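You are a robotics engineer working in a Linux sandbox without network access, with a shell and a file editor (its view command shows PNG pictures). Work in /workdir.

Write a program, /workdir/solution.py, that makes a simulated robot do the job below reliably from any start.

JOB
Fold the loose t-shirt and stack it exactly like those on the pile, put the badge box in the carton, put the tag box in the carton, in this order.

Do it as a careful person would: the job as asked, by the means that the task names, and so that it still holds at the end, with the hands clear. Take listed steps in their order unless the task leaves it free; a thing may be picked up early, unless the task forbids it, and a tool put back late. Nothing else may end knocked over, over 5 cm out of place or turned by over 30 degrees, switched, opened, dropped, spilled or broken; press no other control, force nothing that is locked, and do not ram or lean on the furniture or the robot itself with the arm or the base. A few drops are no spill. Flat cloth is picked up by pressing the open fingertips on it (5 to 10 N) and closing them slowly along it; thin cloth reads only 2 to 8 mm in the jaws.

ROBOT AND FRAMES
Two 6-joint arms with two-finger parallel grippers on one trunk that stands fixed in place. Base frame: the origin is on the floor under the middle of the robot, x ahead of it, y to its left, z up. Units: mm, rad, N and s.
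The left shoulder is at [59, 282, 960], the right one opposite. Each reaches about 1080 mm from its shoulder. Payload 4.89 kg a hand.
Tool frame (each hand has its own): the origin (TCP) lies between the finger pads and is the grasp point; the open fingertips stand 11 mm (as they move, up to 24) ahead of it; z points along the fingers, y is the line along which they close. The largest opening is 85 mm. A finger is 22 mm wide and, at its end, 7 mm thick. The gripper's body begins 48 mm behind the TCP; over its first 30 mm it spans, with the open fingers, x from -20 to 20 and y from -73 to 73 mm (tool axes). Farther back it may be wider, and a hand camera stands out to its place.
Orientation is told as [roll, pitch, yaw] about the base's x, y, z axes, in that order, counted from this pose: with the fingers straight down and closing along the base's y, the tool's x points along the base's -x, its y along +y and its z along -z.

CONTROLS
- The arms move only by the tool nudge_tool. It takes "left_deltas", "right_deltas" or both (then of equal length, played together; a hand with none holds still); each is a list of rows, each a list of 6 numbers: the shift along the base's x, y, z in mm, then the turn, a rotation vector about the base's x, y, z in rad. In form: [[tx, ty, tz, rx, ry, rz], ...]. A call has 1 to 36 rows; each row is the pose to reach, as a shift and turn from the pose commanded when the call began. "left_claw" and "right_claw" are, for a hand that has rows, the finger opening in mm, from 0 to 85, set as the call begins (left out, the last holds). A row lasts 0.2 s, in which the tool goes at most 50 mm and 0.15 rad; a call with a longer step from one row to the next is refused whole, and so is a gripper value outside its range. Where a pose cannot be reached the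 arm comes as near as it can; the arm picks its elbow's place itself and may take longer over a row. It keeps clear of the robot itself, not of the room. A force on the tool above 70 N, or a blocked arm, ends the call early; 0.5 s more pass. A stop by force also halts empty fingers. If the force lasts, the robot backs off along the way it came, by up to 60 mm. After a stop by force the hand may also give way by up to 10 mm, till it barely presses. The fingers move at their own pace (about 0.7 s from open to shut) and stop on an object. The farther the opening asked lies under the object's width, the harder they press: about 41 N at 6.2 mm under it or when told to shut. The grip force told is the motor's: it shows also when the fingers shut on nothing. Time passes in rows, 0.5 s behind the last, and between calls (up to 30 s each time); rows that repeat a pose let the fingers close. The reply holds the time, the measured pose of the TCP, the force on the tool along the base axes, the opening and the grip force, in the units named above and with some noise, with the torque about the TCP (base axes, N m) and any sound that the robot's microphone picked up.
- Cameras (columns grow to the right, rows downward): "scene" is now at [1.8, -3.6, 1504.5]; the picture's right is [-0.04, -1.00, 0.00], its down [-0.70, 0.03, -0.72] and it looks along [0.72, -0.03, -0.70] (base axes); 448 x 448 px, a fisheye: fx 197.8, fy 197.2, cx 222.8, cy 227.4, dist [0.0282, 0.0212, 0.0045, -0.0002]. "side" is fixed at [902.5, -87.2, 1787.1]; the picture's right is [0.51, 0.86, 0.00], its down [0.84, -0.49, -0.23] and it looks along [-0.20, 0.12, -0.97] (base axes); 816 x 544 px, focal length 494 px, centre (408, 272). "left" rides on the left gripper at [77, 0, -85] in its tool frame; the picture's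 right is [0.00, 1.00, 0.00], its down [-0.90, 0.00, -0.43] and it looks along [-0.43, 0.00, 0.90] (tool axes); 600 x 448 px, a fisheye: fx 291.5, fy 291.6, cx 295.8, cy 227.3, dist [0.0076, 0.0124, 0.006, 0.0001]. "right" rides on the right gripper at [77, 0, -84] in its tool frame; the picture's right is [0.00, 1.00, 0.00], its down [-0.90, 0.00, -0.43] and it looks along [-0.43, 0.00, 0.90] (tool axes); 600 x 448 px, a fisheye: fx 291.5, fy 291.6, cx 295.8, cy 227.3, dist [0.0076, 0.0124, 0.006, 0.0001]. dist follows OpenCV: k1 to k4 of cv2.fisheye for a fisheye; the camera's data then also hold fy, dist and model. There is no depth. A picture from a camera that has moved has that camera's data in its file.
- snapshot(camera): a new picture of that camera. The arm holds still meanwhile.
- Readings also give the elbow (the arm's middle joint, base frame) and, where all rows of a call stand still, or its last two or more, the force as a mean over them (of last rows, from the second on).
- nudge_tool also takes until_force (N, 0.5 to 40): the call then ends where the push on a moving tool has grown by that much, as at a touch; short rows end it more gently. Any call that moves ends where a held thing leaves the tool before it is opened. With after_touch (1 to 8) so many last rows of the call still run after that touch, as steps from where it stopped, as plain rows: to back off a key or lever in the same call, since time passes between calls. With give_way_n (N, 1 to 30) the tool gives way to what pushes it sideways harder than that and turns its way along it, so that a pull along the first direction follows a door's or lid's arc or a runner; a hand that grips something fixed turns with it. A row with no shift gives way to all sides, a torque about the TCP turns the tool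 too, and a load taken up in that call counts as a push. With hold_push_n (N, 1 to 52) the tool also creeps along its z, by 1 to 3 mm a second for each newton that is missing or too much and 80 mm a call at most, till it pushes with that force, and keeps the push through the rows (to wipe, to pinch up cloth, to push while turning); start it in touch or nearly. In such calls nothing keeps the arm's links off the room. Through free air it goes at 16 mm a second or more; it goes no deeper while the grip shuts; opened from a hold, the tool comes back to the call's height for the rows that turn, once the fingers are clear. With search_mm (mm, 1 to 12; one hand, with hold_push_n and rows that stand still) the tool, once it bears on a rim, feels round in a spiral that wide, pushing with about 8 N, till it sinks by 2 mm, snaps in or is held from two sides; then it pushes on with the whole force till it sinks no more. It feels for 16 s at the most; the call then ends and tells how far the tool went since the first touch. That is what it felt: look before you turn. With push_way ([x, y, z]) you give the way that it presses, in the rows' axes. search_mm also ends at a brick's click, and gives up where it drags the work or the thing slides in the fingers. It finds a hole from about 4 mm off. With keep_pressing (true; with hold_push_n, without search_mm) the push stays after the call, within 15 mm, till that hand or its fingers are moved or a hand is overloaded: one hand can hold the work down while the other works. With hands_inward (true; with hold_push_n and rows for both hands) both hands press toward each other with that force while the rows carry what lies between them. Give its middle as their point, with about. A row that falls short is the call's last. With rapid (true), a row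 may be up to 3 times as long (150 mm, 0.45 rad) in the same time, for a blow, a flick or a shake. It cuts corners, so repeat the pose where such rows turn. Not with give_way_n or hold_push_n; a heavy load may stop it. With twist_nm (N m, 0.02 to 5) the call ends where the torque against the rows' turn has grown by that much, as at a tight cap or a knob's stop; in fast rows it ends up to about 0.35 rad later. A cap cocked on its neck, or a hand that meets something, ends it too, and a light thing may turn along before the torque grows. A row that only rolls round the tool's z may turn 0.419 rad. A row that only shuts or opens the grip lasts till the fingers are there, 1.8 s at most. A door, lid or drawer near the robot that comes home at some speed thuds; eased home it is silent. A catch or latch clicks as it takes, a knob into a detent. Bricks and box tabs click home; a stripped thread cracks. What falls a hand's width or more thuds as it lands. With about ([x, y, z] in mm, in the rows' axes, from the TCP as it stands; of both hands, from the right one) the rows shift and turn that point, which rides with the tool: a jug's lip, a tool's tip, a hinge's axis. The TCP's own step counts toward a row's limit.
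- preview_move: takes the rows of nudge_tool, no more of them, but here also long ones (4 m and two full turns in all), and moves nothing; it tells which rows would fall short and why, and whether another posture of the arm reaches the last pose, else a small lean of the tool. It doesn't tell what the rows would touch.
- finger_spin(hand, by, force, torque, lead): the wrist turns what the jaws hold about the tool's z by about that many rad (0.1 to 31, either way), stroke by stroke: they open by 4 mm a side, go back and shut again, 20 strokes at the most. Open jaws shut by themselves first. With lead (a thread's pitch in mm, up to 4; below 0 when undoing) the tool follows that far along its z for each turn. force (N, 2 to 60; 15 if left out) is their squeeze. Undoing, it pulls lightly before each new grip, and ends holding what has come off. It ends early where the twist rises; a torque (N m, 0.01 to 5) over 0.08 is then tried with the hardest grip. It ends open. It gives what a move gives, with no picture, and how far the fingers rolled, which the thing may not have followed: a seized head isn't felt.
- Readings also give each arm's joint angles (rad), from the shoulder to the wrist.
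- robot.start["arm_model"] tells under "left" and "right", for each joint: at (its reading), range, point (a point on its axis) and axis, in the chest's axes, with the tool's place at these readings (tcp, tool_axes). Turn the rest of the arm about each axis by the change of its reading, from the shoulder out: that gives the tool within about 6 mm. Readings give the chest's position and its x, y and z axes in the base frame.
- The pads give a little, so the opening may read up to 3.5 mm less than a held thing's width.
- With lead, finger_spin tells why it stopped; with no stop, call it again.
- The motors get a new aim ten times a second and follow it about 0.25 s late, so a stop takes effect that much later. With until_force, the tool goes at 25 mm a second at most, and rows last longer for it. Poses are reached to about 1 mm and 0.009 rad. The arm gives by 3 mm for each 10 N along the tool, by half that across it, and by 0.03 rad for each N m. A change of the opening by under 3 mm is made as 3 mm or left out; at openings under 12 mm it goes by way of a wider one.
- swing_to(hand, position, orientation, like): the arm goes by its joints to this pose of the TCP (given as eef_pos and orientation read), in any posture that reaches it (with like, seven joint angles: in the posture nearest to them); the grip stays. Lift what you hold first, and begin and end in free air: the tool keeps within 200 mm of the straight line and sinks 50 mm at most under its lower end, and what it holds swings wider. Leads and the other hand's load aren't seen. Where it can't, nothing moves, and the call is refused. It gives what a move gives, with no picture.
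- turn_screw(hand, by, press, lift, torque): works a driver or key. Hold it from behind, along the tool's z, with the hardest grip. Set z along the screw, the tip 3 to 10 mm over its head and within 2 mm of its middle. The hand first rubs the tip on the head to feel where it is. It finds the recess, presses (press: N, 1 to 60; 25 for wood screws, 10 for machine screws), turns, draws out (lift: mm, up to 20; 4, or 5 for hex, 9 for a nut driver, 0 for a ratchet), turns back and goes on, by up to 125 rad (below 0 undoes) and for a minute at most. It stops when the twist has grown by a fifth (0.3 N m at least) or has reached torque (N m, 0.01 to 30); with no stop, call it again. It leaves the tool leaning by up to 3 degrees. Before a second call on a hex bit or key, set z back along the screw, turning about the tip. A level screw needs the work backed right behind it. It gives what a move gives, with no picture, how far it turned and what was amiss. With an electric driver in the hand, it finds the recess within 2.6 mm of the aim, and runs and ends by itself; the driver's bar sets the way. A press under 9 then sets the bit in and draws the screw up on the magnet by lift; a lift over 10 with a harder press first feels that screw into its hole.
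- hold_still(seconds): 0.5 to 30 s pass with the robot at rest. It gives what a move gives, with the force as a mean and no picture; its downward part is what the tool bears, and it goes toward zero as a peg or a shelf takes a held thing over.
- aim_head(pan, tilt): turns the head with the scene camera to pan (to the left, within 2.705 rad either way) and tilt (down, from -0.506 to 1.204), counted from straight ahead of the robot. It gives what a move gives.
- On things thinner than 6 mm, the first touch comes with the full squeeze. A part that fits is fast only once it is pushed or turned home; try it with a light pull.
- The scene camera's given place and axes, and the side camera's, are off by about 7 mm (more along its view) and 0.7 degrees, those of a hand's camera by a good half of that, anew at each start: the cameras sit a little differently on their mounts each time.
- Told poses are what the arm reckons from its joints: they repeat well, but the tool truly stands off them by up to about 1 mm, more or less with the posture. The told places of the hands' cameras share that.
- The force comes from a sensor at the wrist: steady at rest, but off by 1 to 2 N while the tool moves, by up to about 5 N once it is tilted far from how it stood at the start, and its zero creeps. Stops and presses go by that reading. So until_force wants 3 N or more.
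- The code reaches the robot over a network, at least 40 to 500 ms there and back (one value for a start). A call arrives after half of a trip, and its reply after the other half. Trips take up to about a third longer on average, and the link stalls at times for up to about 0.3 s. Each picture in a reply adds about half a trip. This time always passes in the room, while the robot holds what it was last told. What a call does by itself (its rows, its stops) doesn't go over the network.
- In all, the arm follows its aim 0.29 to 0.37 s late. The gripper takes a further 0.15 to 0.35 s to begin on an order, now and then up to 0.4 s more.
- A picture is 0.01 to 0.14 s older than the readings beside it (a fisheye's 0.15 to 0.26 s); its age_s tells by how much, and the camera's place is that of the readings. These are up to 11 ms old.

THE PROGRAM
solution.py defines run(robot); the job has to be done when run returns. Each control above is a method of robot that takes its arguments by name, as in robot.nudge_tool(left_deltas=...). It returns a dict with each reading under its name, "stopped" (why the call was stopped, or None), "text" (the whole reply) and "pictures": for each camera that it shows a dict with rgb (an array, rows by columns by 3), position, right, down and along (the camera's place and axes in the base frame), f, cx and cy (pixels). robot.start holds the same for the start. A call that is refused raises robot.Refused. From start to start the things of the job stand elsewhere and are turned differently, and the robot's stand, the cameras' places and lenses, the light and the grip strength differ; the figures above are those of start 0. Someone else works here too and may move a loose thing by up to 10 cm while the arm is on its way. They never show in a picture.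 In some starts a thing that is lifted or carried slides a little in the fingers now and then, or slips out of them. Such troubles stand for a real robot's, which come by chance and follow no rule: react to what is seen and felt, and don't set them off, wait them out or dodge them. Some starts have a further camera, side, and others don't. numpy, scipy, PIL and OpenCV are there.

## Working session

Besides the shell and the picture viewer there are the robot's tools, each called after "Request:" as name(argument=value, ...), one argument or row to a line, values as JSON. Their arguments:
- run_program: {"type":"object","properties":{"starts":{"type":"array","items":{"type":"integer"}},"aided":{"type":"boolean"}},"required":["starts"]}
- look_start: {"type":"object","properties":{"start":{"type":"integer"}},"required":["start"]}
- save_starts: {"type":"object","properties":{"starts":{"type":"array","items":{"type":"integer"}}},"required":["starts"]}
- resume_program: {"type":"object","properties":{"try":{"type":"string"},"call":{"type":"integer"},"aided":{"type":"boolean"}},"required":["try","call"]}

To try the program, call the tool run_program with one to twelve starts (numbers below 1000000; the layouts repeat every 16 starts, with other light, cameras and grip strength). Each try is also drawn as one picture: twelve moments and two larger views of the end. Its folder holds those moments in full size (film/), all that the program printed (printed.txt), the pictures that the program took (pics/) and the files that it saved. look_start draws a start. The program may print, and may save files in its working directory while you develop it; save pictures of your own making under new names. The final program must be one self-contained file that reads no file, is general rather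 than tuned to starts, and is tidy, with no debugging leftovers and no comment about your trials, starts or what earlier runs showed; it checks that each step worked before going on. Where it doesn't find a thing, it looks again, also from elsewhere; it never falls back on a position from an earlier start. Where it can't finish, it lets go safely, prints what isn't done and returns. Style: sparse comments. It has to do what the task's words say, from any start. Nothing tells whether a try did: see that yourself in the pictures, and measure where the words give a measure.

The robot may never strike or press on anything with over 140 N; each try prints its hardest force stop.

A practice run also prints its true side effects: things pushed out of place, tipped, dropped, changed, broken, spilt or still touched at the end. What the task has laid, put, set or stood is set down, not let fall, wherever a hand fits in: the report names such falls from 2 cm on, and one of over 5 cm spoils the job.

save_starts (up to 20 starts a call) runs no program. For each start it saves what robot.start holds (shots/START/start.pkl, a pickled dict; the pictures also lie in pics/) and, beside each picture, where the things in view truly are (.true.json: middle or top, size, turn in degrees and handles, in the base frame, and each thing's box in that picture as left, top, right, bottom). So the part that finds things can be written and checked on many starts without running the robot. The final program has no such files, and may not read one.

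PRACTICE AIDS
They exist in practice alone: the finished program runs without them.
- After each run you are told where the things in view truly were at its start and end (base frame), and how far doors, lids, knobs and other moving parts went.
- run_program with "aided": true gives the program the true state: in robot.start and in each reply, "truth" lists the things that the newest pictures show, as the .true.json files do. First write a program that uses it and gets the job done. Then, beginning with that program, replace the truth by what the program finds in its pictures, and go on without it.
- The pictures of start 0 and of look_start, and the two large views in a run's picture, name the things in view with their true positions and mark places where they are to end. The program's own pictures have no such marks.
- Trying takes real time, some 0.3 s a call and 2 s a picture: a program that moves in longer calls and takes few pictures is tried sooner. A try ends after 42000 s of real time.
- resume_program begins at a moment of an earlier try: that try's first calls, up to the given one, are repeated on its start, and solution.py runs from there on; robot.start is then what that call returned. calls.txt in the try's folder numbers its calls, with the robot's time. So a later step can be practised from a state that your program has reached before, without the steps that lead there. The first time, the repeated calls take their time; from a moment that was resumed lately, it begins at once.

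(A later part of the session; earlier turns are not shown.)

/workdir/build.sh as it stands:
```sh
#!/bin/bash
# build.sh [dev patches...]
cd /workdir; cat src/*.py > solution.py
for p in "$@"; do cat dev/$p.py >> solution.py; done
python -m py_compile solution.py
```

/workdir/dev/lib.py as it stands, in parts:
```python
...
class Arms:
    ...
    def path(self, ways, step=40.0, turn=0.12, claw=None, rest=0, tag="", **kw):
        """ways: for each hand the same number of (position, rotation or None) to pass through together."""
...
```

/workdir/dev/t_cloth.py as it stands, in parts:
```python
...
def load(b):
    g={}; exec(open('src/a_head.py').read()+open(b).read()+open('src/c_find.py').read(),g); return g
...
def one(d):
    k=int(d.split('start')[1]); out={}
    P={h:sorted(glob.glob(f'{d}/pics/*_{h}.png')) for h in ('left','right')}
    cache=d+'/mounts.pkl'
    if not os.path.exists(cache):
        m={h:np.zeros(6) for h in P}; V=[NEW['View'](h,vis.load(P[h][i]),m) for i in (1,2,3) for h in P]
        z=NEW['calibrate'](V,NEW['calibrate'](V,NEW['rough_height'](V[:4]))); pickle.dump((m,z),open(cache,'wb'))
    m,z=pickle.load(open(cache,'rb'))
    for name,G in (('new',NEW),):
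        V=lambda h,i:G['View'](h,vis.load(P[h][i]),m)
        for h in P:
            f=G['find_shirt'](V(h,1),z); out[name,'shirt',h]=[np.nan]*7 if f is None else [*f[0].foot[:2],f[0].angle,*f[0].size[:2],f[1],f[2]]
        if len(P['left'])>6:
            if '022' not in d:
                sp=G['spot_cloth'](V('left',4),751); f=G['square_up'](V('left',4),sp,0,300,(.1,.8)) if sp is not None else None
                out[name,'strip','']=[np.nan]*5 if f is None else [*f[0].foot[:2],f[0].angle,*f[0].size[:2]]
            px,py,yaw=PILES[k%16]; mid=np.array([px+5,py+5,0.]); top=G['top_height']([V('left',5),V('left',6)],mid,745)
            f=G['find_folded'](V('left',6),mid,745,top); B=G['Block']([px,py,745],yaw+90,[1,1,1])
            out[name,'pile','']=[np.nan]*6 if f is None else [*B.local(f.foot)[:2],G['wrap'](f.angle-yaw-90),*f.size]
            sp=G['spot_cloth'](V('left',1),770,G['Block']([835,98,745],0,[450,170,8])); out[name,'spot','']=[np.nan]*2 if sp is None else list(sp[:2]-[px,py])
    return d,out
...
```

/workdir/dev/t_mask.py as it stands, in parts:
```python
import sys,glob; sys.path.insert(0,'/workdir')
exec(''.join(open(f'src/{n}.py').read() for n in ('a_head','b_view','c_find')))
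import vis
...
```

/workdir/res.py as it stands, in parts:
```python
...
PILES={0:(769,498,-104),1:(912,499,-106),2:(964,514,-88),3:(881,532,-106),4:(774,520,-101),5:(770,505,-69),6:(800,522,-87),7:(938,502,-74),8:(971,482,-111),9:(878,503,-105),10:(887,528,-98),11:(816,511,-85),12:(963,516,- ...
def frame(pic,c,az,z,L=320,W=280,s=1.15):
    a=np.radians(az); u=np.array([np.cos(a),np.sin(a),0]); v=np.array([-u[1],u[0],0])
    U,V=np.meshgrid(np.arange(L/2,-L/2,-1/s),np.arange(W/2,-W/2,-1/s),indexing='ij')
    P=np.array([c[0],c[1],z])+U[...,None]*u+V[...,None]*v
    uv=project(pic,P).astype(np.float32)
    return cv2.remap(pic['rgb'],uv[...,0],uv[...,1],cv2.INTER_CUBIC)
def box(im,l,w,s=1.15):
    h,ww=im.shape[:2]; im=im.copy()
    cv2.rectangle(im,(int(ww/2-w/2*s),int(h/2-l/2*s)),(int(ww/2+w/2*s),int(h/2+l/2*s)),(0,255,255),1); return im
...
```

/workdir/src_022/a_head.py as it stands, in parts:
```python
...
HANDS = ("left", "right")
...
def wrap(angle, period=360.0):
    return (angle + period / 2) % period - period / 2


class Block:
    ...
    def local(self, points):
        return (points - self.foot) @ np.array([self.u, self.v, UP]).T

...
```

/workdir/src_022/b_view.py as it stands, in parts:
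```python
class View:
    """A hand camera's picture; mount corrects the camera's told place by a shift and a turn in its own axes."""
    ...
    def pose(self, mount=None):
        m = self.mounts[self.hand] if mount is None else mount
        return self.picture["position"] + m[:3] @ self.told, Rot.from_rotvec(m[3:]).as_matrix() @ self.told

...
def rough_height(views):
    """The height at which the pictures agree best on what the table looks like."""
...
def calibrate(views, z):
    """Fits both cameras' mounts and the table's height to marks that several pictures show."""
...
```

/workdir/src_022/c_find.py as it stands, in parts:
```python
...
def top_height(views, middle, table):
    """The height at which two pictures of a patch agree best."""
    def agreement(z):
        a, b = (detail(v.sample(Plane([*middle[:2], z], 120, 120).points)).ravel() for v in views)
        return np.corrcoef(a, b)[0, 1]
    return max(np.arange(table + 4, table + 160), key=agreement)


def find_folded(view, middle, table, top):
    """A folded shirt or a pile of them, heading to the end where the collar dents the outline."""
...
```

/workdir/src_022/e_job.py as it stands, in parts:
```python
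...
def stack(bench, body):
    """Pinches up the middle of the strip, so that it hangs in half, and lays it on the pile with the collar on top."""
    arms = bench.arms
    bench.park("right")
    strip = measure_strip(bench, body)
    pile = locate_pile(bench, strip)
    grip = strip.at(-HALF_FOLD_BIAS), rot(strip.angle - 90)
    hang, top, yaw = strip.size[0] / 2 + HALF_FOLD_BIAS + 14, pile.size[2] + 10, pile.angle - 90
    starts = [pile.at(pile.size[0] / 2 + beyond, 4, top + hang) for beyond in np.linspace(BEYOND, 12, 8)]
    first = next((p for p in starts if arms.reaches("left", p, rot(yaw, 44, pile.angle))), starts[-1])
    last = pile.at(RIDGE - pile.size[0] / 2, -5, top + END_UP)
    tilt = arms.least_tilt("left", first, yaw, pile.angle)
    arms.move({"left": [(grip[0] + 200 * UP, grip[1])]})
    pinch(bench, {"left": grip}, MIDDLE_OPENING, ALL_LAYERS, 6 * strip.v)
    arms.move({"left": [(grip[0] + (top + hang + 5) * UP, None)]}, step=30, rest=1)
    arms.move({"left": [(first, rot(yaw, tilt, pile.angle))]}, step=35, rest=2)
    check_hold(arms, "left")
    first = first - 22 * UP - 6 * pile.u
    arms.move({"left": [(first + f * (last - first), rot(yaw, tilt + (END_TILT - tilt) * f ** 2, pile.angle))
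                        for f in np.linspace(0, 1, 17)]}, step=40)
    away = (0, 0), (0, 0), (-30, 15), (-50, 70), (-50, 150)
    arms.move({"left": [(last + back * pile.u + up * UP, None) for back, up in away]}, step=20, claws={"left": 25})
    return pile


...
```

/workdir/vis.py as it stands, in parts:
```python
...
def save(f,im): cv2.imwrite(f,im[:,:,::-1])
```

View /workdir/runs/023_start125/film.png

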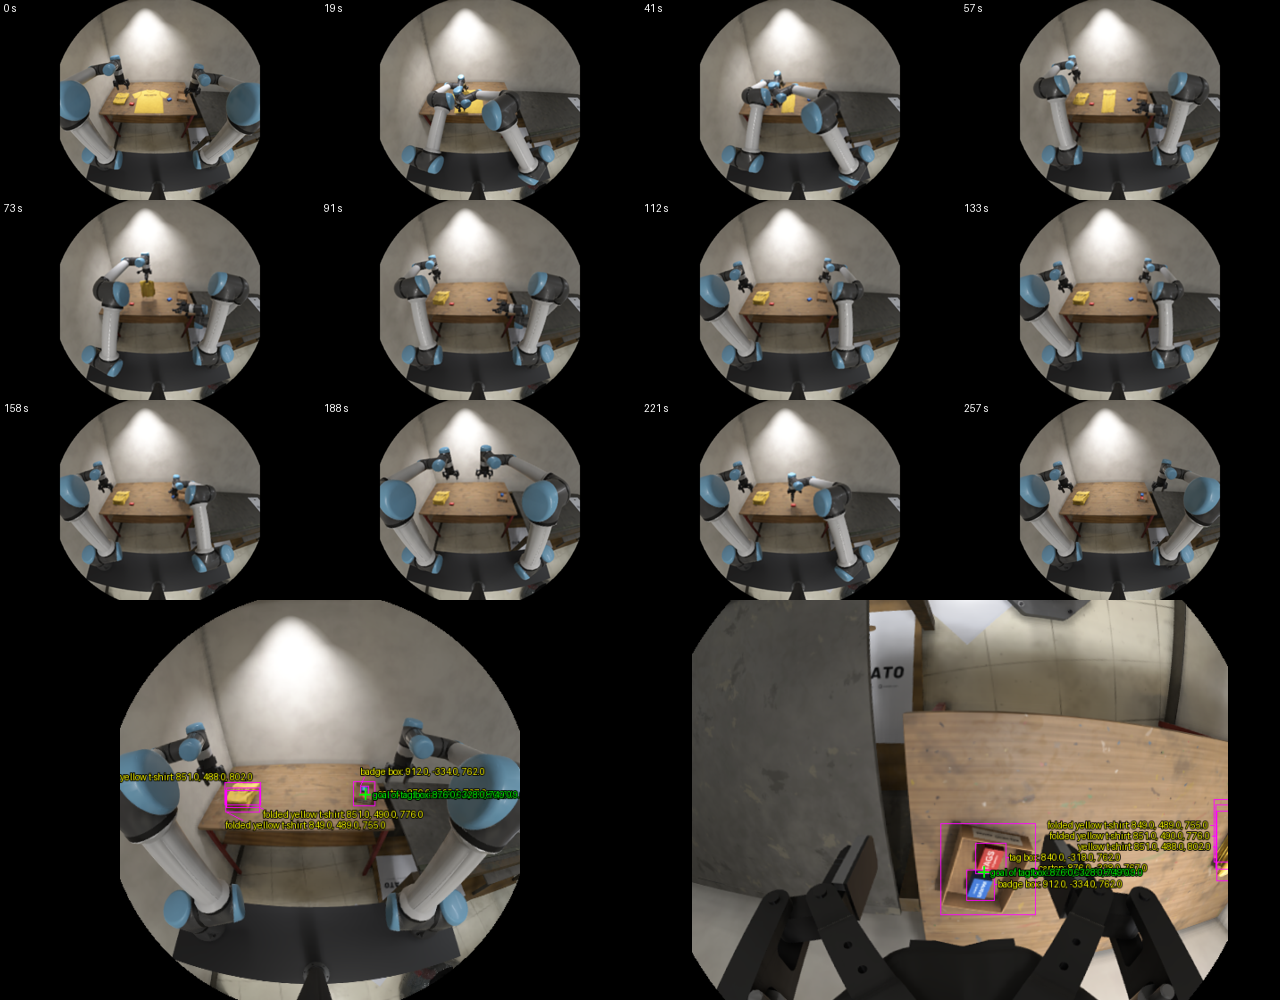

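```bash
cd /workdir; cat res.py | head -40; cat res3.py; ls shots/0 shots/0/* | head -30
```

```text
# res.py run out : final top view (pile frame, with the pile's true box) and side view, per start
import sys,glob,re
from vis import *
PILES={0:(769,498,-104),1:(912,499,-106),2:(964,514,-88),3:(881,532,-106),4:(774,520,-101),5:(770,505,-69),6:(800,522,-87),7:(938,502,-74),8:(971,482,-111),9:(878,503,-105),10:(887,528,-98),11:(816,511,-85),12:(963,516,-107),13:(851,489,-94),14:(966,467,-78)}
def frame(pic,c,az,z,L=320,W=280,s=1.15):
    a=np.radians(az); u=np.array([np.cos(a),np.sin(a),0]); v=np.array([-u[1],u[0],0])
    U,V=np.meshgrid(np.arange(L/2,-L/2,-1/s),np.arange(W/2,-W/2,-1/s),indexing='ij')
    P=np.array([c[0],c[1],z])+U[...,None]*u+V[...,None]*v
    uv=project(pic,P).astype(np.float32)
    return cv2.remap(pic['rgb'],uv[...,0],uv[...,1],cv2.INTER_CUBIC)
def box(im,l,w,s=1.15):
    h,ww=im.shape[:2]; im=im.copy()
    cv2.rectangle(im,(int(ww/2-w/2*s),int(h/2-l/2*s)),(int(ww/2+w/2*s),int(h/2+l/2*s)),(0,255,255),1); return im
def around(pic,P,half,size):
    P=np.array(P,float); d=P-np.array(pic['position']); dist=np.linalg.norm(d); d/=dist
    r=np.cross(d,[0,0,1.]); r/=np.linalg.norm(r); dn=np.cross(d,r)
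    a,b=np.meshgrid(np.linspace(-half,half,size[0]),np.linspace(-half,half,size[0])[:size[1]]+half*(1-size[1]/size[0]))
    uv=project(pic,P+a[...,None]*r+b[...,None]*dn).astype(np.float32)
    return cv2.remap(pic['rgb'],uv[...,0],uv[...,1],cv2.INTER_CUBIC)
if __name__=='__main__':
    cols=[]
    for d in sorted(glob.glob(f'runs/{sys.argv[1]}_start*'),key=lambda d:int(d.split('start')[1])):
        k=int(d.split('start')[1]); px,py,yaw=PILES[k%16]
        L=sorted(glob.glob(d+'/pics/*_left.png')); R=sorted(glob.glob(d+'/pics/*_right.png')); S=sorted(glob.glob(d+'/pics/*_side.png'))
        a=box(frame(load(L[-1]),(px,py),yaw+90,808),229,189); W=a.shape[1]
        cv2.putText(a,str(k),(5,20),0,0.7,(255,255,255),2)
        parts=[frame(load(S[1]),(830,110),0,755,L=480),a,around(load(R[-1]),(px,py,790),160,(W,170)),around(load(R[-4]),(822,110,920),160,(W,W))]
        cols.append(np.vstack(parts))
    save('/tmp/a.png',np.hstack(cols))
# numbers from the truth notes
import sys,glob,re,ast,numpy as np
from res import PILES
PILES[15]=(827,526,-71)
for d in sorted(glob.glob(f'runs/{sys.argv[1]}_start*'),key=lambda d:int(d.split('start')[1])):
    k=int(d.split('start')[1]); px,py,yaw=PILES[k%16]; a=np.radians(yaw+90); R=np.array([[np.cos(a),np.sin(a)],[-np.sin(a),np.cos(a)]])
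    L=[l for l in open(d+'/log.txt') if 'yellow t-shirt' in l]
    out=[]
    for l in L:
        t=ast.literal_eval(l[l.index('['):])[0]
        if l.startswith('STRIP'): out.append(f"strip top {t['top_z']:.0f}")
        else:
            f=lambda p:np.rint((np.array(p)[...,:2]-[px,py])@R.T).astype(int).tolist()
            c=sorted(f(t['corners']),key=lambda p:(p[0]<0,p[1]<0))
            out.append(f"top {t['top_z']:.0f} c{f(t['centre'])} z{t['centre'][2]:.0f} corners{c} neck{f(t['neck'])} hem{f(t['own_corners'][:2])} sl{f(t['own_corners'][2:])} open {t['lies_open']}".replace(', ',','))
    print(k,*out)
shots/0/start.pkl

shots/0:
pics
start.pkl

shots/0/pics:
000_left.json
000_left.png
000_left.true.json
000_right.json
000_right.png
000_right.true.json
000_scene.json
000_scene.png
000_scene.true.json
000_side.json
000_side.png
000_side.true.json
```

```bash
cd /workdir && tail -n 3 runs/023_start10/log.txt >/dev/null; grep -n "yellow t-shirt" runs/023_start10/log.txt | cut -c1-1200; python - <<'E'
import json,glob
for f in glob.glob('shots/10/**/*.true.json',recursive=True)[:1]:
    print(json.dumps(json.load(open(f)),indent=0)[:3000].replace('\n',' '))
E
```

```text
44:[{'name': 'yellow t-shirt', 'centre': [888.0, 526.0, 801.0], 'corners': [[985.0, 414.0, 792.0], [1009.0, 597.0, 794.0], [805.0, 615.0, 815.0], [776.0, 465.0, 801.0]], 'top_z': 822.0, 'own_corners': [[953.0, 521.0, 792.0], [955.0, 529.0, 799.0], [951.0, 577.0, 803.0], [944.0, 457.0, 800.0]], 'lies_open': 0.26, 'neck': [1003.0, 503.0, 786.0]}]
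{ "time_s": 0.0, "things": [ { "name": "yellow t-shirt", "centre": [ 841.0, 99.0, 747.0 ], "corners": [ [ 610.0, -68.0, 747.0 ], [ 956.0, -154.0, 748.0 ], [ 956.0, 351.0, 748.0 ], [ 610.0, 265.0, 747.0 ] ], "top_z": 753.0, "own_corners": [ [ 610.0, 265.0, 747.0 ], [ 610.0, -68.0, 747.0 ], [ 956.0, -154.0, 748.0 ], [ 956.0, 351.0, 748.0 ] ], "lies_open": 1.0, "neck": [ 1044.0, 99.0, 747.0 ], "box": [ 362, 193, 614, 431 ] }, { "name": "badge box", "centre": [ 853.0, -163.0, 758.0 ], "size": [ 52.0, 38.0, 26.0 ], "yaw": -106.0, "tilt": 0, "foot_top_z": [ 745.0, 771.0 ], "box": [ 372, 376, 403, 403 ] }, { "name": "order carton", "top": [ 958.0, -293.0, 749.0 ], "size": [ 124.0, 164.0 ], "yaw": -92.0 }, { "name": "tag box", "centre": [ 736.0, 347.0, 758.0 ], "size": [ 52.0, 38.0, 26.0 ], "yaw": -58.0, "tilt": 0, "foot_top_z": [ 745.0, 771.0 ], "box": [ 535, 199, 560, 228 ] }, { "name": "carton", "centre": [ 958.0, -293.0, 767.0 ], "size": [ 130.0, 170.0, 45.0 ], "yaw": -92.0, "tilt": 0, "foot_top_z": [ 745.0, 790.0 ], "box": [ 307, 417, 414, 542 ] }, { "name": "folded yellow t-shirt", "centre": [ 887.0, 528.0, 776.0 ], "size": [ 189.0, 229.0, 21.0 ], "yaw": -98.0, "tilt": 0, "foot_top_z": [ 766.0, 787.0 ], "box": [ 599, 166, 716, 272 ] }, { "name": "folded yellow t-shirt", "centre": [ 885.0, 525.0, 755.0 ], "size": [ 189.0, 229.0, 21.0 ], "yaw": -101.0, "tilt": 0, "foot_top_z": [ 743.0, 767.0 ], "box": [ 597, 180, 702, 270 ] } ] }
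```

```bash
cd /workdir && cat > dev/cmp.py <<'E'
import sys,glob,pickle; sys.path.insert(0,'/workdir')
from res import *
PILES[15]=(827,526,-71)
cols=[]
for d in sorted(glob.glob(f'runs/{sys.argv[1]}_start*'))[:4]:
    k=int(d.split('start')[1]); px,py,yaw=PILES[k%16]
    ims=[box(frame(pickle.load(open(f'{d}/{n}.pkl','rb')),(px,py),yaw+90,z,L=290,W=250,s=1.6),229,189,1.6) for n,z in (('pile',780),('top',805))]
    cols.append(np.vstack(ims))
save('/tmp/b.png',np.hstack(cols))
E
python dev/cmp.py 023
```

```text
(no output)
```

View /tmp/b.png

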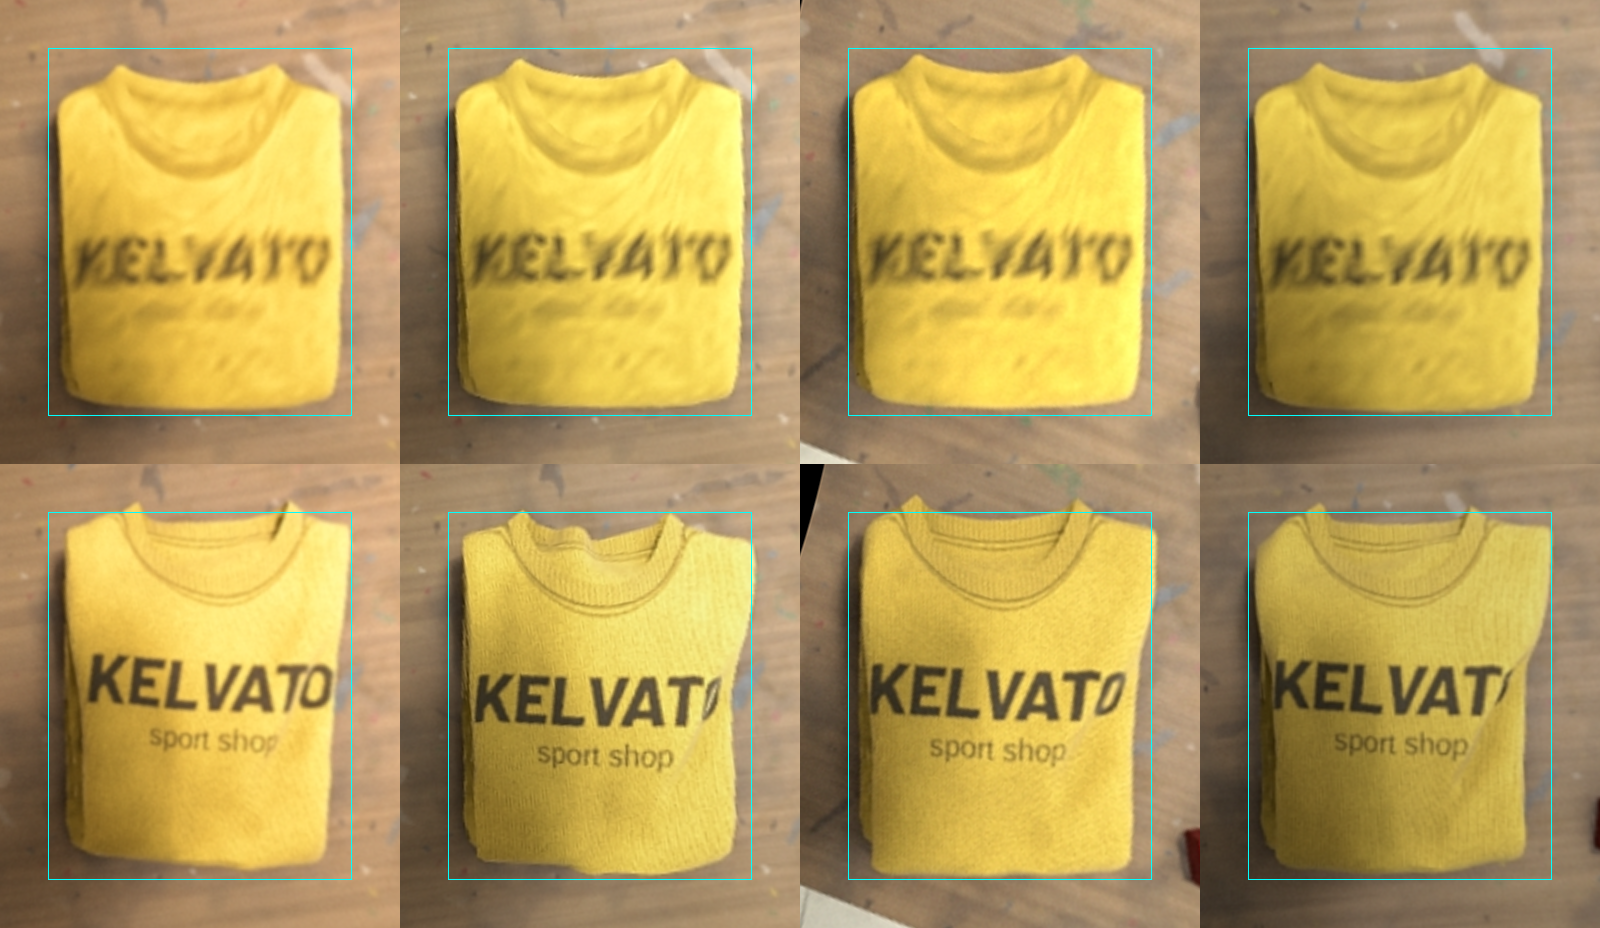

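```bash
cd /workdir && sed -i 's/pile.at(pile.size\[0\] \/ 2 + beyond, 4, top + hang)/pile.at(pile.size[0] \/ 2 + beyond, 7, top + hang)/; s/pile.at(RIDGE - pile.size\[0\] \/ 2, -5, top + END_UP)/pile.at(RIDGE - pile.size[0] \/ 2, -4, top + END_UP)/' src/e_job.py && diff src_022/e_job.py src/e_job.py; ./build.sh && tail -5 solution.py && grep -nE "open\(|truth|pickle|import " solution.py; python -m pyflakes solution.py 2>&1 | head; awk 'length>130' solution.py | wc -l
```

```text
171c171
<     starts = [pile.at(pile.size[0] / 2 + beyond, 4, top + hang) for beyond in np.linspace(BEYOND, 12, 8)]
---
>     starts = [pile.at(pile.size[0] / 2 + beyond, 7, top + hang) for beyond in np.linspace(BEYOND, 12, 8)]
173c173
<     last = pile.at(RIDGE - pile.size[0] / 2, -5, top + END_UP)
---
>     last = pile.at(RIDGE - pile.size[0] / 2, -4, top + END_UP)
            steps.pop(0)
        bench.park(*HANDS)
    except (Trouble, robot.Refused) as trouble:
        print(f"stopped: {trouble}; not done: {', '.join(steps) or 'parking the hands'}")
        let_go_safely(bench)
2:from itertools import chain, combinations, product
4:import cv2
5:import numpy as np
6:from scipy.ndimage import maximum_filter1d
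7:from scipy.optimize import least_squares, minimize
8:from scipy.spatial.transform import Rotation as Rot
python3.13: No module named pyflakes
0
```

Request:
run_program(
  starts=[1000,1001,1002,1003,1004,1005,1006,1007,1008,1009,1010,1011],
)

```text
start 1000: the program ran to its end; ended at 205 s after 105 calls; force stops 0; side effects: none; picture: runs/024_start1000/film.png
truly, at the start (base frame, mm): yellow t-shirt middle [841.0, 99.0, 747.0], its own corners (two of the hem, then the upper outer ends) [[610.0, 265.0, 747.0], [610.0, -68.0, 747.0], [956.0, -154.0, 748.0], [956.0, 351.0, 748.0]], the middle of its top edge [1044.0, 99.0, 747.0], 100% lying open; badge box middle [857.0, -179.0, 758.0], turned -94.0 degrees; order carton top [913.0, -331.0, 749.0], turned -85.0 degrees; tag box middle [747.0, 311.0, 758.0], turned -125.0 degrees; carton middle [913.0, -331.0, 767.0], turned -85.0 degrees
truly, at the end (base frame, mm): yellow t-shirt middle [974.0, 485.0, 802.0], its own corners (two of the hem, then the upper outer ends) [[1040.0, 469.0, 796.0], [1037.0, 464.0, 799.0], [1058.0, 508.0, 796.0], [1013.0, 402.0, 806.0]], the middle of its top edge [1084.0, 449.0, 786.0], 26% lying open; badge box middle [943.0, -328.0, 762.0], turned -175.0 degrees; order carton top [913.0, -331.0, 749.0], turned -85.0 degrees; tag box middle [876.0, -334.0, 762.0], turned -85.0 degrees; carton middle [913.0, -331.0, 767.0], turned -85.0 degrees; folded yellow t-shirt middle [971.0, 482.0, 776.0], turned -111.0 degrees

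start 1001: the program ran to its end; ended at 208 s after 107 calls; force stops 0; side effects: none; picture: runs/024_start1001/film.png
truly, at the start (base frame, mm): yellow t-shirt middle [841.0, 99.0, 747.0], its own corners (two of the hem, then the upper outer ends) [[610.0, 265.0, 747.0], [610.0, -68.0, 747.0], [956.0, -154.0, 748.0], [956.0, 351.0, 748.0]], the middle of its top edge [1044.0, 99.0, 747.0], 100% lying open; badge box middle [773.0, -164.0, 758.0], turned -74.0 degrees; order carton top [961.0, -299.0, 749.0], turned -88.0 degrees; tag box middle [755.0, 325.0, 758.0], turned -89.0 degrees; folded yellow t-shirt middle [878.0, 503.0, 776.0], turned -105.0 degrees; folded yellow t-shirt middle [876.0, 506.0, 755.0], turned -108.0 degrees; carton middle [961.0, -299.0, 767.0], turned -88.0 degrees
truly, at the end (base frame, mm): yellow t-shirt middle [872.0, 509.0, 800.0], its own corners (two of the hem, then the upper outer ends) [[946.0, 500.0, 796.0], [944.0, 488.0, 798.0], [934.0, 536.0, 796.0], [913.0, 439.0, 804.0]], the middle of its top edge [988.0, 491.0, 788.0], 27% lying open; badge box middle [995.0, -297.0, 762.0], turned 3.0 degrees; order carton top [961.0, -299.0, 749.0], turned -88.0 degrees; tag box middle [923.0, -299.0, 762.0], turned 3.0 degrees; folded yellow t-shirt middle [878.0, 503.0, 776.0], turned -105.0 degrees; folded yellow t-shirt middle [876.0, 506.0, 755.0], turned -108.0 degrees

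start 1002: the program ran to its end; ended at 196 s after 107 calls; force stops 0; side effects: none; picture: runs/024_start1002/film.png
truly, at the start (base frame, mm): yellow t-shirt middle [841.0, 99.0, 747.0], its own corners (two of the hem, then the upper outer ends) [[610.0, 265.0, 747.0], [610.0, -68.0, 747.0], [956.0, -154.0, 748.0], [956.0, 351.0, 748.0]], the middle of its top edge [1044.0, 99.0, 747.0], 100% lying open; badge box middle [853.0, -163.0, 758.0], turned -106.0 degrees; order carton top [958.0, -293.0, 749.0], turned -92.0 degrees; tag box middle [736.0, 347.0, 758.0], turned -58.0 degrees; folded yellow t-shirt middle [887.0, 528.0, 776.0], turned -98.0 degrees
truly, at the end (base frame, mm): yellow t-shirt middle [883.0, 532.0, 803.0], its own corners (two of the hem, then the upper outer ends) [[951.0, 521.0, 797.0], [955.0, 530.0, 803.0], [942.0, 573.0, 802.0], [939.0, 469.0, 804.0]], the middle of its top edge [991.0, 517.0, 788.0], 25% lying open; badge box middle [988.0, -293.0, 762.0], turned 178.0 degrees; order carton top [959.0, -293.0, 749.0], turned -92.0 degrees; tag box middle [928.0, -291.0, 762.0], turned -92.0 degrees; folded yellow t-shirt middle [887.0, 528.0, 776.0], turned -98.0 degrees; folded yellow t-shirt middle [885.0, 525.0, 755.0], turned -101.0 degrees

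start 1003: the program ran to its end; ended at 196 s after 107 calls; force stops 0; side effects: none; picture: runs/024_start1003/film.png
truly, at the start (base frame, mm): yellow t-shirt middle [841.0, 99.0, 747.0], its own corners (two of the hem, then the upper outer ends) [[610.0, 265.0, 747.0], [610.0, -68.0, 747.0], [956.0, -154.0, 748.0], [956.0, 351.0, 748.0]], the middle of its top edge [1044.0, 99.0, 747.0], 100% lying open; badge box middle [761.0, -112.0, 758.0], turned -86.0 degrees; order carton top [946.0, -258.0, 749.0], turned -93.0 degrees; tag box middle [710.0, 345.0, 758.0], turned -109.0 degrees; folded yellow t-shirt middle [816.0, 511.0, 776.0], turned -85.0 degrees; folded yellow t-shirt middle [816.0, 517.0, 755.0], turned -88.0 degrees
truly, at the end (base frame, mm): yellow t-shirt middle [812.0, 510.0, 801.0], its own corners (two of the hem, then the upper outer ends) [[862.0, 537.0, 794.0], [866.0, 514.0, 796.0], [865.0, 552.0, 794.0], [878.0, 448.0, 799.0]], the middle of its top edge [932.0, 516.0, 787.0], 27% lying open; badge box middle [982.0, -258.0, 762.0], turned -3.0 degrees; order carton top [946.0, -258.0, 749.0], turned -93.0 degrees; tag box middle [910.0, -255.0, 762.0], turned 177.0 degrees; folded yellow t-shirt middle [816.0, 511.0, 776.0], turned -85.0 degrees; folded yellow t-shirt middle [816.0, 517.0, 755.0], turned -88.0 degrees

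start 1004: the program ran to its end; ended at 215 s after 105 calls; force stops 0; side effects: none; picture: runs/024_start1004/film.png
truly, at the start (base frame, mm): yellow t-shirt middle [841.0, 99.0, 747.0], its own corners (two of the hem, then the upper outer ends) [[610.0, 265.0, 747.0], [610.0, -68.0, 747.0], [956.0, -154.0, 748.0], [956.0, 351.0, 748.0]], the middle of its top edge [1044.0, 99.0, 747.0], 100% lying open; badge box middle [842.0, -166.0, 758.0], turned -102.0 degrees; order carton top [894.0, -322.0, 749.0], turned -96.0 degrees; tag box middle [695.0, 350.0, 758.0], turned -66.0 degrees; folded yellow t-shirt middle [963.0, 516.0, 776.0], turned -107.0 degrees; folded yellow t-shirt middle [961.0, 521.0, 755.0], turned -110.0 degrees; carton middle [894.0, -322.0, 767.0], turned -96.0 degrees
truly, at the end (base frame, mm): yellow t-shirt middle [959.0, 515.0, 801.0], its own corners (two of the hem, then the upper outer ends) [[1030.0, 493.0, 796.0], [1030.0, 499.0, 802.0], [1030.0, 544.0, 800.0], [991.0, 438.0, 804.0]], the middle of its top edge [1069.0, 480.0, 788.0], 27% lying open; badge box middle [934.0, -325.0, 762.0], turned 174.0 degrees; order carton top [894.0, -322.0, 749.0], turned -96.0 degrees; tag box middle [868.0, -317.0, 762.0], turned -6.0 degrees; carton middle [894.0, -322.0, 767.0], turned -96.0 degrees; folded yellow t-shirt middle [963.0, 516.0, 776.0], turned -107.0 degrees

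start 1005: the program ran to its end; ended at 221 s after 105 calls; force stops 0; side effects: none; picture: runs/024_start1005/film.png
truly, at the start (base frame, mm): yellow t-shirt middle [841.0, 99.0, 747.0], its own corners (two of the hem, then the upper outer ends) [[610.0, 265.0, 747.0], [610.0, -68.0, 747.0], [956.0, -154.0, 748.0], [956.0, 351.0, 748.0]], the middle of its top edge [1044.0, 99.0, 747.0], 100% lying open; badge box middle [823.0, -151.0, 758.0], turned -59.0 degrees; order carton top [875.0, -328.0, 749.0], turned -104.0 degrees; tag box middle [744.0, 316.0, 758.0], turned -100.0 degrees; carton middle [875.0, -328.0, 767.0], turned -104.0 degrees
truly, at the end (base frame, mm): yellow t-shirt middle [849.0, 486.0, 802.0], its own corners (two of the hem, then the upper outer ends) [[926.0, 501.0, 801.0], [922.0, 493.0, 801.0], [919.0, 522.0, 806.0], [897.0, 408.0, 801.0]], the middle of its top edge [960.0, 470.0, 788.0], 25% lying open; badge box middle [912.0, -337.0, 762.0], turned -13.0 degrees; order carton top [875.0, -328.0, 749.0], turned -104.0 degrees; tag box middle [840.0, -320.0, 762.0], turned -14.0 degrees; folded yellow t-shirt middle [851.0, 489.0, 776.0], turned -94.0 degrees; folded yellow t-shirt middle [849.0, 488.0, 755.0], turned -97.0 degrees; carton middle [875.0, -328.0, 767.0], turned -104.0 degrees

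start 1006: the program ran to its end; ended at 212 s after 116 calls; force stops 0; side effects: none; picture: runs/024_start1006/film.png
truly, at the start (base frame, mm): yellow t-shirt middle [841.0, 99.0, 747.0], its own corners (two of the hem, then the upper outer ends) [[610.0, 265.0, 747.0], [610.0, -68.0, 747.0], [956.0, -154.0, 748.0], [956.0, 351.0, 748.0]], the middle of its top edge [1044.0, 99.0, 747.0], 100% lying open; badge box middle [734.0, -141.0, 758.0], turned -113.0 degrees; order carton top [958.0, -259.0, 749.0], turned -108.0 degrees; tag box middle [761.0, 343.0, 758.0], turned -99.0 degrees
truly, at the end (base frame, mm): yellow t-shirt middle [963.0, 466.0, 801.0], its own corners (two of the hem, then the upper outer ends) [[1029.0, 480.0, 794.0], [1028.0, 492.0, 802.0], [1010.0, 533.0, 801.0], [1036.0, 420.0, 800.0]], the middle of its top edge [1074.0, 478.0, 788.0], 26% lying open; badge box middle [987.0, -268.0, 762.0], turned 162.0 degrees; order carton top [959.0, -259.0, 749.0], turned -108.0 degrees; tag box middle [929.0, -250.0, 762.0], turned -108.0 degrees; folded yellow t-shirt middle [966.0, 467.0, 776.0], turned -78.0 degrees

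start 1007: the program ran to its end; ended at 202 s after 114 calls; force stops 0; side effects: none; picture: runs/024_start1007/film.png
truly, at the start (base frame, mm): yellow t-shirt middle [841.0, 99.0, 747.0], its own corners (two of the hem, then the upper outer ends) [[610.0, 265.0, 747.0], [610.0, -68.0, 747.0], [956.0, -154.0, 748.0], [956.0, 351.0, 748.0]], the middle of its top edge [1044.0, 99.0, 747.0], 100% lying open; badge box middle [850.0, -162.0, 758.0], turned -92.0 degrees; order carton top [871.0, -343.0, 749.0], turned -75.0 degrees; tag box middle [682.0, 312.0, 758.0], turned -71.0 degrees
truly, at the end (base frame, mm): yellow t-shirt middle [821.0, 524.0, 803.0], its own corners (two of the hem, then the upper outer ends) [[888.0, 554.0, 803.0], [888.0, 557.0, 810.0], [852.0, 584.0, 803.0], [891.0, 484.0, 804.0]], the middle of its top edge [923.0, 569.0, 794.0], 26% lying open; badge box middle [898.0, -335.0, 762.0], turned -75.0 degrees; order carton top [871.0, -343.0, 749.0], turned -75.0 degrees; tag box middle [833.0, -352.0, 762.0], turned 15.0 degrees; folded yellow t-shirt middle [827.0, 526.0, 776.0], turned -71.0 degrees; folded yellow t-shirt middle [825.0, 532.0, 755.0], turned -74.0 degrees; carton middle [871.0, -343.0, 767.0], turned -75.0 degrees

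start 1008: the program ran to its end; ended at 197 s after 107 calls; force stops 0; side effects: none; picture: runs/024_start1008/film.png
truly, at the start (base frame, mm): yellow t-shirt middle [841.0, 99.0, 747.0], its own corners (two of the hem, then the upper outer ends) [[610.0, 265.0, 747.0], [610.0, -68.0, 747.0], [956.0, -154.0, 748.0], [956.0, 351.0, 748.0]], the middle of its top edge [1044.0, 99.0, 747.0], 100% lying open; badge box middle [781.0, -135.0, 758.0], turned -101.0 degrees; order carton top [955.0, -259.0, 749.0], turned -74.0 degrees; tag box middle [714.0, 332.0, 758.0], turned -65.0 degrees; folded yellow t-shirt middle [769.0, 498.0, 776.0], turned -104.0 degrees; folded yellow t-shirt middle [767.0, 500.0, 755.0], turned -107.0 degrees; carton middle [955.0, -259.0, 767.0], turned -74.0 degrees
truly, at the end (base frame, mm): yellow t-shirt middle [764.0, 498.0, 802.0], its own corners (two of the hem, then the upper outer ends) [[840.0, 487.0, 792.0], [832.0, 479.0, 798.0], [840.0, 544.0, 802.0], [807.0, 423.0, 809.0]], the middle of its top edge [875.0, 470.0, 788.0], 26% lying open; badge box middle [986.0, -251.0, 762.0], turned -164.0 degrees; order carton top [956.0, -259.0, 749.0], turned -74.0 degrees; tag box middle [922.0, -268.0, 762.0], turned -74.0 degrees; folded yellow t-shirt middle [769.0, 498.0, 776.0], turned -104.0 degrees; folded yellow t-shirt middle [767.0, 500.0, 755.0], turned -107.0 degrees

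start 1009: the program ran to its end; ended at 196 s after 107 calls; force stops 0; side effects: none; picture: runs/024_start1009/film.png
truly, at the start (base frame, mm): yellow t-shirt middle [841.0, 99.0, 747.0], its own corners (two of the hem, then the upper outer ends) [[610.0, 265.0, 747.0], [610.0, -68.0, 747.0], [956.0, -154.0, 748.0], [956.0, 351.0, 748.0]], the middle of its top edge [1044.0, 99.0, 747.0], 100% lying open; badge box middle [713.0, -109.0, 758.0], turned -100.0 degrees; order carton top [953.0, -320.0, 749.0], turned -97.0 degrees; tag box middle [694.0, 301.0, 758.0], turned -111.0 degrees; carton middle [953.0, -320.0, 767.0], turned -97.0 degrees
truly, at the end (base frame, mm): yellow t-shirt middle [906.0, 502.0, 801.0], its own corners (two of the hem, then the upper outer ends) [[976.0, 486.0, 794.0], [975.0, 485.0, 801.0], [964.0, 544.0, 801.0], [944.0, 427.0, 805.0]], the middle of its top edge [1021.0, 480.0, 788.0], 26% lying open; badge box middle [981.0, -322.0, 762.0], turned 173.0 degrees; order carton top [953.0, -320.0, 749.0], turned -97.0 degrees; tag box middle [916.0, -314.0, 762.0], turned -97.0 degrees; folded yellow t-shirt middle [912.0, 499.0, 776.0], turned -106.0 degrees; folded yellow t-shirt middle [910.0, 502.0, 755.0], turned -108.0 degrees; carton middle [953.0, -320.0, 767.0], turned -97.0 degrees

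start 1010: the program ran to its end; ended at 217 s after 116 calls; force stops 0; side effects: none; picture: runs/024_start1010/film.png
truly, at the start (base frame, mm): yellow t-shirt middle [841.0, 99.0, 747.0], its own corners (two of the hem, then the upper outer ends) [[610.0, 265.0, 747.0], [610.0, -68.0, 747.0], [956.0, -154.0, 748.0], [956.0, 351.0, 748.0]], the middle of its top edge [1044.0, 99.0, 747.0], 100% lying open; badge box middle [679.0, -129.0, 758.0], turned -78.0 degrees; order carton top [959.0, -283.0, 749.0], turned -119.0 degrees; tag box middle [778.0, 381.0, 758.0], turned -79.0 degrees; folded yellow t-shirt middle [964.0, 514.0, 776.0], turned -88.0 degrees; folded yellow t-shirt middle [963.0, 518.0, 755.0], turned -91.0 degrees
truly, at the end (base frame, mm): yellow t-shirt middle [957.0, 514.0, 801.0], its own corners (two of the hem, then the upper outer ends) [[1024.0, 531.0, 792.0], [1024.0, 531.0, 799.0], [1005.0, 564.0, 796.0], [1018.0, 452.0, 801.0]], the middle of its top edge [1072.0, 513.0, 788.0], 26% lying open; badge box middle [984.0, -297.0, 762.0], turned -29.0 degrees; order carton top [960.0, -283.0, 749.0], turned -119.0 degrees; tag box middle [933.0, -268.0, 762.0], turned -119.0 degrees; folded yellow t-shirt middle [964.0, 514.0, 776.0], turned -88.0 degrees; folded yellow t-shirt middle [963.0, 518.0, 755.0], turned -91.0 degrees

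start 1011: the program ran to its end; ended at 224 s after 105 calls; force stops 0; side effects: none; picture: runs/024_start1011/film.png
truly, at the start (base frame, mm): yellow t-shirt middle [841.0, 99.0, 747.0], its own corners (two of the hem, then the upper outer ends) [[610.0, 265.0, 747.0], [610.0, -68.0, 747.0], [956.0, -154.0, 748.0], [956.0, 351.0, 748.0]], the middle of its top edge [1044.0, 99.0, 747.0], 100% lying open; badge box middle [742.0, -192.0, 758.0], turned -100.0 degrees; order carton top [882.0, -335.0, 749.0], turned -119.0 degrees; tag box middle [669.0, 331.0, 758.0], turned -75.0 degrees; carton middle [882.0, -335.0, 767.0], turned -119.0 degrees
truly, at the end (base frame, mm): yellow t-shirt middle [877.0, 535.0, 801.0], its own corners (two of the hem, then the upper outer ends) [[948.0, 525.0, 792.0], [947.0, 522.0, 797.0], [946.0, 578.0, 797.0], [916.0, 457.0, 804.0]], the middle of its top edge [986.0, 497.0, 788.0], 26% lying open; badge box middle [913.0, -350.0, 762.0], turned 152.0 degrees; order carton top [882.0, -335.0, 749.0], turned -119.0 degrees; tag box middle [850.0, -316.0, 762.0], turned -28.0 degrees; folded yellow t-shirt middle [881.0, 532.0, 776.0], turned -106.0 degrees; folded yellow t-shirt middle [880.0, 536.0, 755.0], turned -109.0 degrees; carton middle [882.0, -335.0, 767.0], turned -119.0 degrees
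```

```bash
cd /workdir && cp solution.py solution_024.py && for d in runs/024_start*; do echo "$d: [$(cat $d/printed.txt)] $(ls $d/pics/*_left.png | wc -l) left pics"; done; ls runs/024_start1000 runs/024_start1000/pics | head -80; cat vis.py
```

```text
runs/024_start1000: [] 13 left pics
runs/024_start1001: [] 14 left pics
runs/024_start1002: [] 14 left pics
runs/024_start1003: [] 14 left pics
runs/024_start1004: [] 13 left pics
runs/024_start1005: [] 13 left pics
runs/024_start1006: [] 17 left pics
runs/024_start1007: [] 13 left pics
runs/024_start1008: [] 14 left pics
runs/024_start1009: [] 14 left pics
runs/024_start1010: [] 17 left pics
runs/024_start1011: [] 13 left pics
runs/024_start1000:
calls.txt
film
film.png
pics
printed.txt
solution.py

runs/024_start1000/pics:
000_left.json
000_left.png
000_right.json
000_right.png
000_scene.json
000_scene.png
000_side.json
000_side.png
002_left.json
002_left.png
003_right.json
003_right.png
006_left.json
006_left.png
007_right.json
007_right.png
009_left.json
009_left.png
010_right.json
010_right.png
011_scene.json
011_scene.png
013_scene.json
013_scene.png
024_scene.json
024_scene.png
027_left.json
027_left.png
030_left.json
030_left.png
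032_left.json
032_left.png
036_scene.json
036_scene.png
048_left.json
048_left.png
050_left.json
050_left.png
054_right.json
054_right.png
058_right.json
058_right.png
061_right.json
061_right.png
067_right.json
067_right.png
075_right.json
075_right.png
079_right.json
079_right.png
083_right.json
083_right.png
085_left.json
085_left.png
089_left.json
089_left.png
091_left.json
091_left.png
102_left.json
102_left.png
107_right.json
107_right.png
109_right.json
109_right.png
115_right.json
115_right.png
122_right.json
122_right.png
127_right.json
127_right.png
import numpy as np, cv2, json, pickle
def project(pic, P):
    P=np.asarray(P,float)
    d=P-np.asarray(pic['position'],float)
    x=d@np.asarray(pic['right']); y=d@np.asarray(pic['down']); z=d@np.asarray(pic['along'])
    fx=pic['f']; fy=pic.get('fy',fx)
    if pic.get('model')=='fisheye':
        r=np.hypot(x,y)+1e-9; th=np.arctan2(r,z); k=pic['dist']
        td=th*(1+k[0]*th**2+k[1]*th**4+k[2]*th**6+k[3]*th**8)
        return np.stack([pic['cx']+fx*td*x/r, pic['cy']+fy*td*y/r],-1)
    return np.stack([pic['cx']+fx*x/z, pic['cy']+fy*y/z],-1)
def ortho(pic,z,x0=560,x1=1160,y0=-480,y1=700,s=1.0):
    xs=np.arange(x1,x0,-1/s); ys=np.arange(y1,y0,-1/s)
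    X,Y=np.meshgrid(xs,ys,indexing='ij')
    uv=project(pic,np.stack([X,Y,np.full_like(X,z)],-1)).astype(np.float32)
    return cv2.remap(pic['rgb'],uv[...,0],uv[...,1],cv2.INTER_CUBIC)
def grid(im,x1,y1,s,step=50):
    im=im.copy(); h,w=im.shape[:2]
    for x in range(int(x1//step*step),int(x1-h/s),-step):
        r=int((x1-x)*s); cv2.line(im,(0,r),(12,r),(0,255,255),1); cv2.putText(im,str(x),(14,r+4),0,0.4,(0,255,255),1)
        for y in range(int(y1//step*step),int(y1-w/s),-step):
            cv2.circle(im,(int((y1-y)*s),r),1,(0,0,255),-1)
    for y in range(int(y1//step*step),int(y1-w/s),-step):
        c=int((y1-y)*s); cv2.line(im,(c,0),(c,12),(0,255,255),1); cv2.putText(im,str(y),(c-12,24),0,0.4,(0,255,255),1)
    return im
def load(png):
    p=json.load(open(png[:-4]+'.json')); p['rgb']=cv2.imread(png)[:,:,::-1].copy(); return p
def save(f,im): cv2.imwrite(f,im[:,:,::-1])
```

```bash
cd /workdir && cat > dev/final_check.py <<'E'
import sys,glob,os; sys.path.insert(0,'/workdir')
from res import PILES,frame,box,around
PILES[15]=(827,526,-71)
import vis
exec(''.join(open(f'src/{n}.py').read() for n in ('a_head','b_view','c_find')))
cols=[]
for d in sorted(sum((glob.glob(f'runs/{r}_start*') for r in sys.argv[1:]),[]),key=lambda d:int(d.split('start')[1])):
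    k=int(d.split('start')[1]); px,py,yaw=PILES[k%16]
    m={h:np.zeros(6) for h in HANDS}
    V=[View(h,vis.load(sorted(glob.glob(f'{d}/pics/*_{h}.png'))[i]),m) for i in (1,2,3) for h in HANDS]
    z=calibrate(V,calibrate(V,rough_height(V[:4])))
    L=[View('left',vis.load(f),m) for f in sorted(glob.glob(d+'/pics/*_left.png'))[4:]]
    over=[v for v in L if np.hypot(v.pose()[0][0]-px,v.pose()[0][1]-py)<200 and v.pose()[0][2]>1080 and abs(v.told[0][0])>0.7]
    mid=np.array([px,py,745.])
    out=[]
    for pair in (over[:2],over[-2:]):
        top=top_height(pair,mid,745.); out.append((find_folded(pair[1],mid,745.,top),pair[1],top))
    (a,va,ta),(b,vb,tb)=out
    print(k,'pile',np.round(a.size).tolist(),'new',np.round(b.size).tolist(),'off',np.round(a.local(b.foot)[:2]).tolist(),'turn',round(wrap(b.angle-a.angle),1))
    o,ax=vb.pose(); pic={**vb.picture,'position':o,'right':ax[0],'down':ax[1],'along':ax[2]}
    im=box(frame(pic,(px,py),yaw+90,803,L=290,W=250,s=1.25),229,189,1.25); cv2.putText(im,str(k),(5,20),0,0.7,(255,255,255),2)
    o,ax=over[-2].pose(); pic={**over[-2].picture,'position':o,'right':ax[0],'down':ax[1],'along':ax[2]}
    R=vis.load(sorted(glob.glob(d+'/pics/*_right.png'))[-1])
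    c=cv2.resize(R['rgb'][60:320,170:430],(im.shape[1],im.shape[1]))[30:-30]
    cols.append(np.vstack([im,c]))
while len(cols)%6: cols.append(np.zeros_like(cols[0]))
vis.save('/tmp/a.png',np.vstack([np.hstack(cols[i:i+6]) for i in range(0,len(cols),6)]))
E
python dev/final_check.py 024
```

```text
1000 pile [223.0, 184.0, 34.0] new [220.0, 164.0, 70.0] off [5.0, 4.0] turn 0.6
1001 pile [220.0, 182.0, 38.0] new [228.0, 168.0, 69.0] off [3.0, 5.0] turn 2.8
1002 pile [220.0, 183.0, 35.0] new [220.0, 164.0, 73.0] off [3.0, 5.0] turn 0.0
1003 pile [220.0, 183.0, 33.0] new [227.0, 172.0, 70.0] off [6.0, -0.0] turn -3.1
1004 pile [222.0, 183.0, 32.0] new [221.0, 169.0, 67.0] off [6.0, 0.0] turn -2.3
1005 pile [221.0, 184.0, 32.0] new [217.0, 166.0, 71.0] off [5.0, 1.0] turn -2.6
1006 pile [220.0, 183.0, 39.0] new [220.0, 163.0, 76.0] off [3.0, 3.0] turn -2.6
1007 pile [221.0, 183.0, 37.0] new [222.0, 166.0, 74.0] off [1.0, 3.0] turn 0.7
1008 pile [221.0, 183.0, 35.0] new [224.0, 164.0, 71.0] off [3.0, 2.0] turn -2.1
1009 pile [219.0, 182.0, 40.0] new [227.0, 165.0, 71.0] off [3.0, 5.0] turn 0.6
1010 pile [222.0, 183.0, 32.0] new [223.0, 167.0, 66.0] off [3.0, 2.0] turn -2.2
1011 pile [220.0, 183.0, 40.0] new [225.0, 164.0, 75.0] off [3.0, 3.0] turn -1.5
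```

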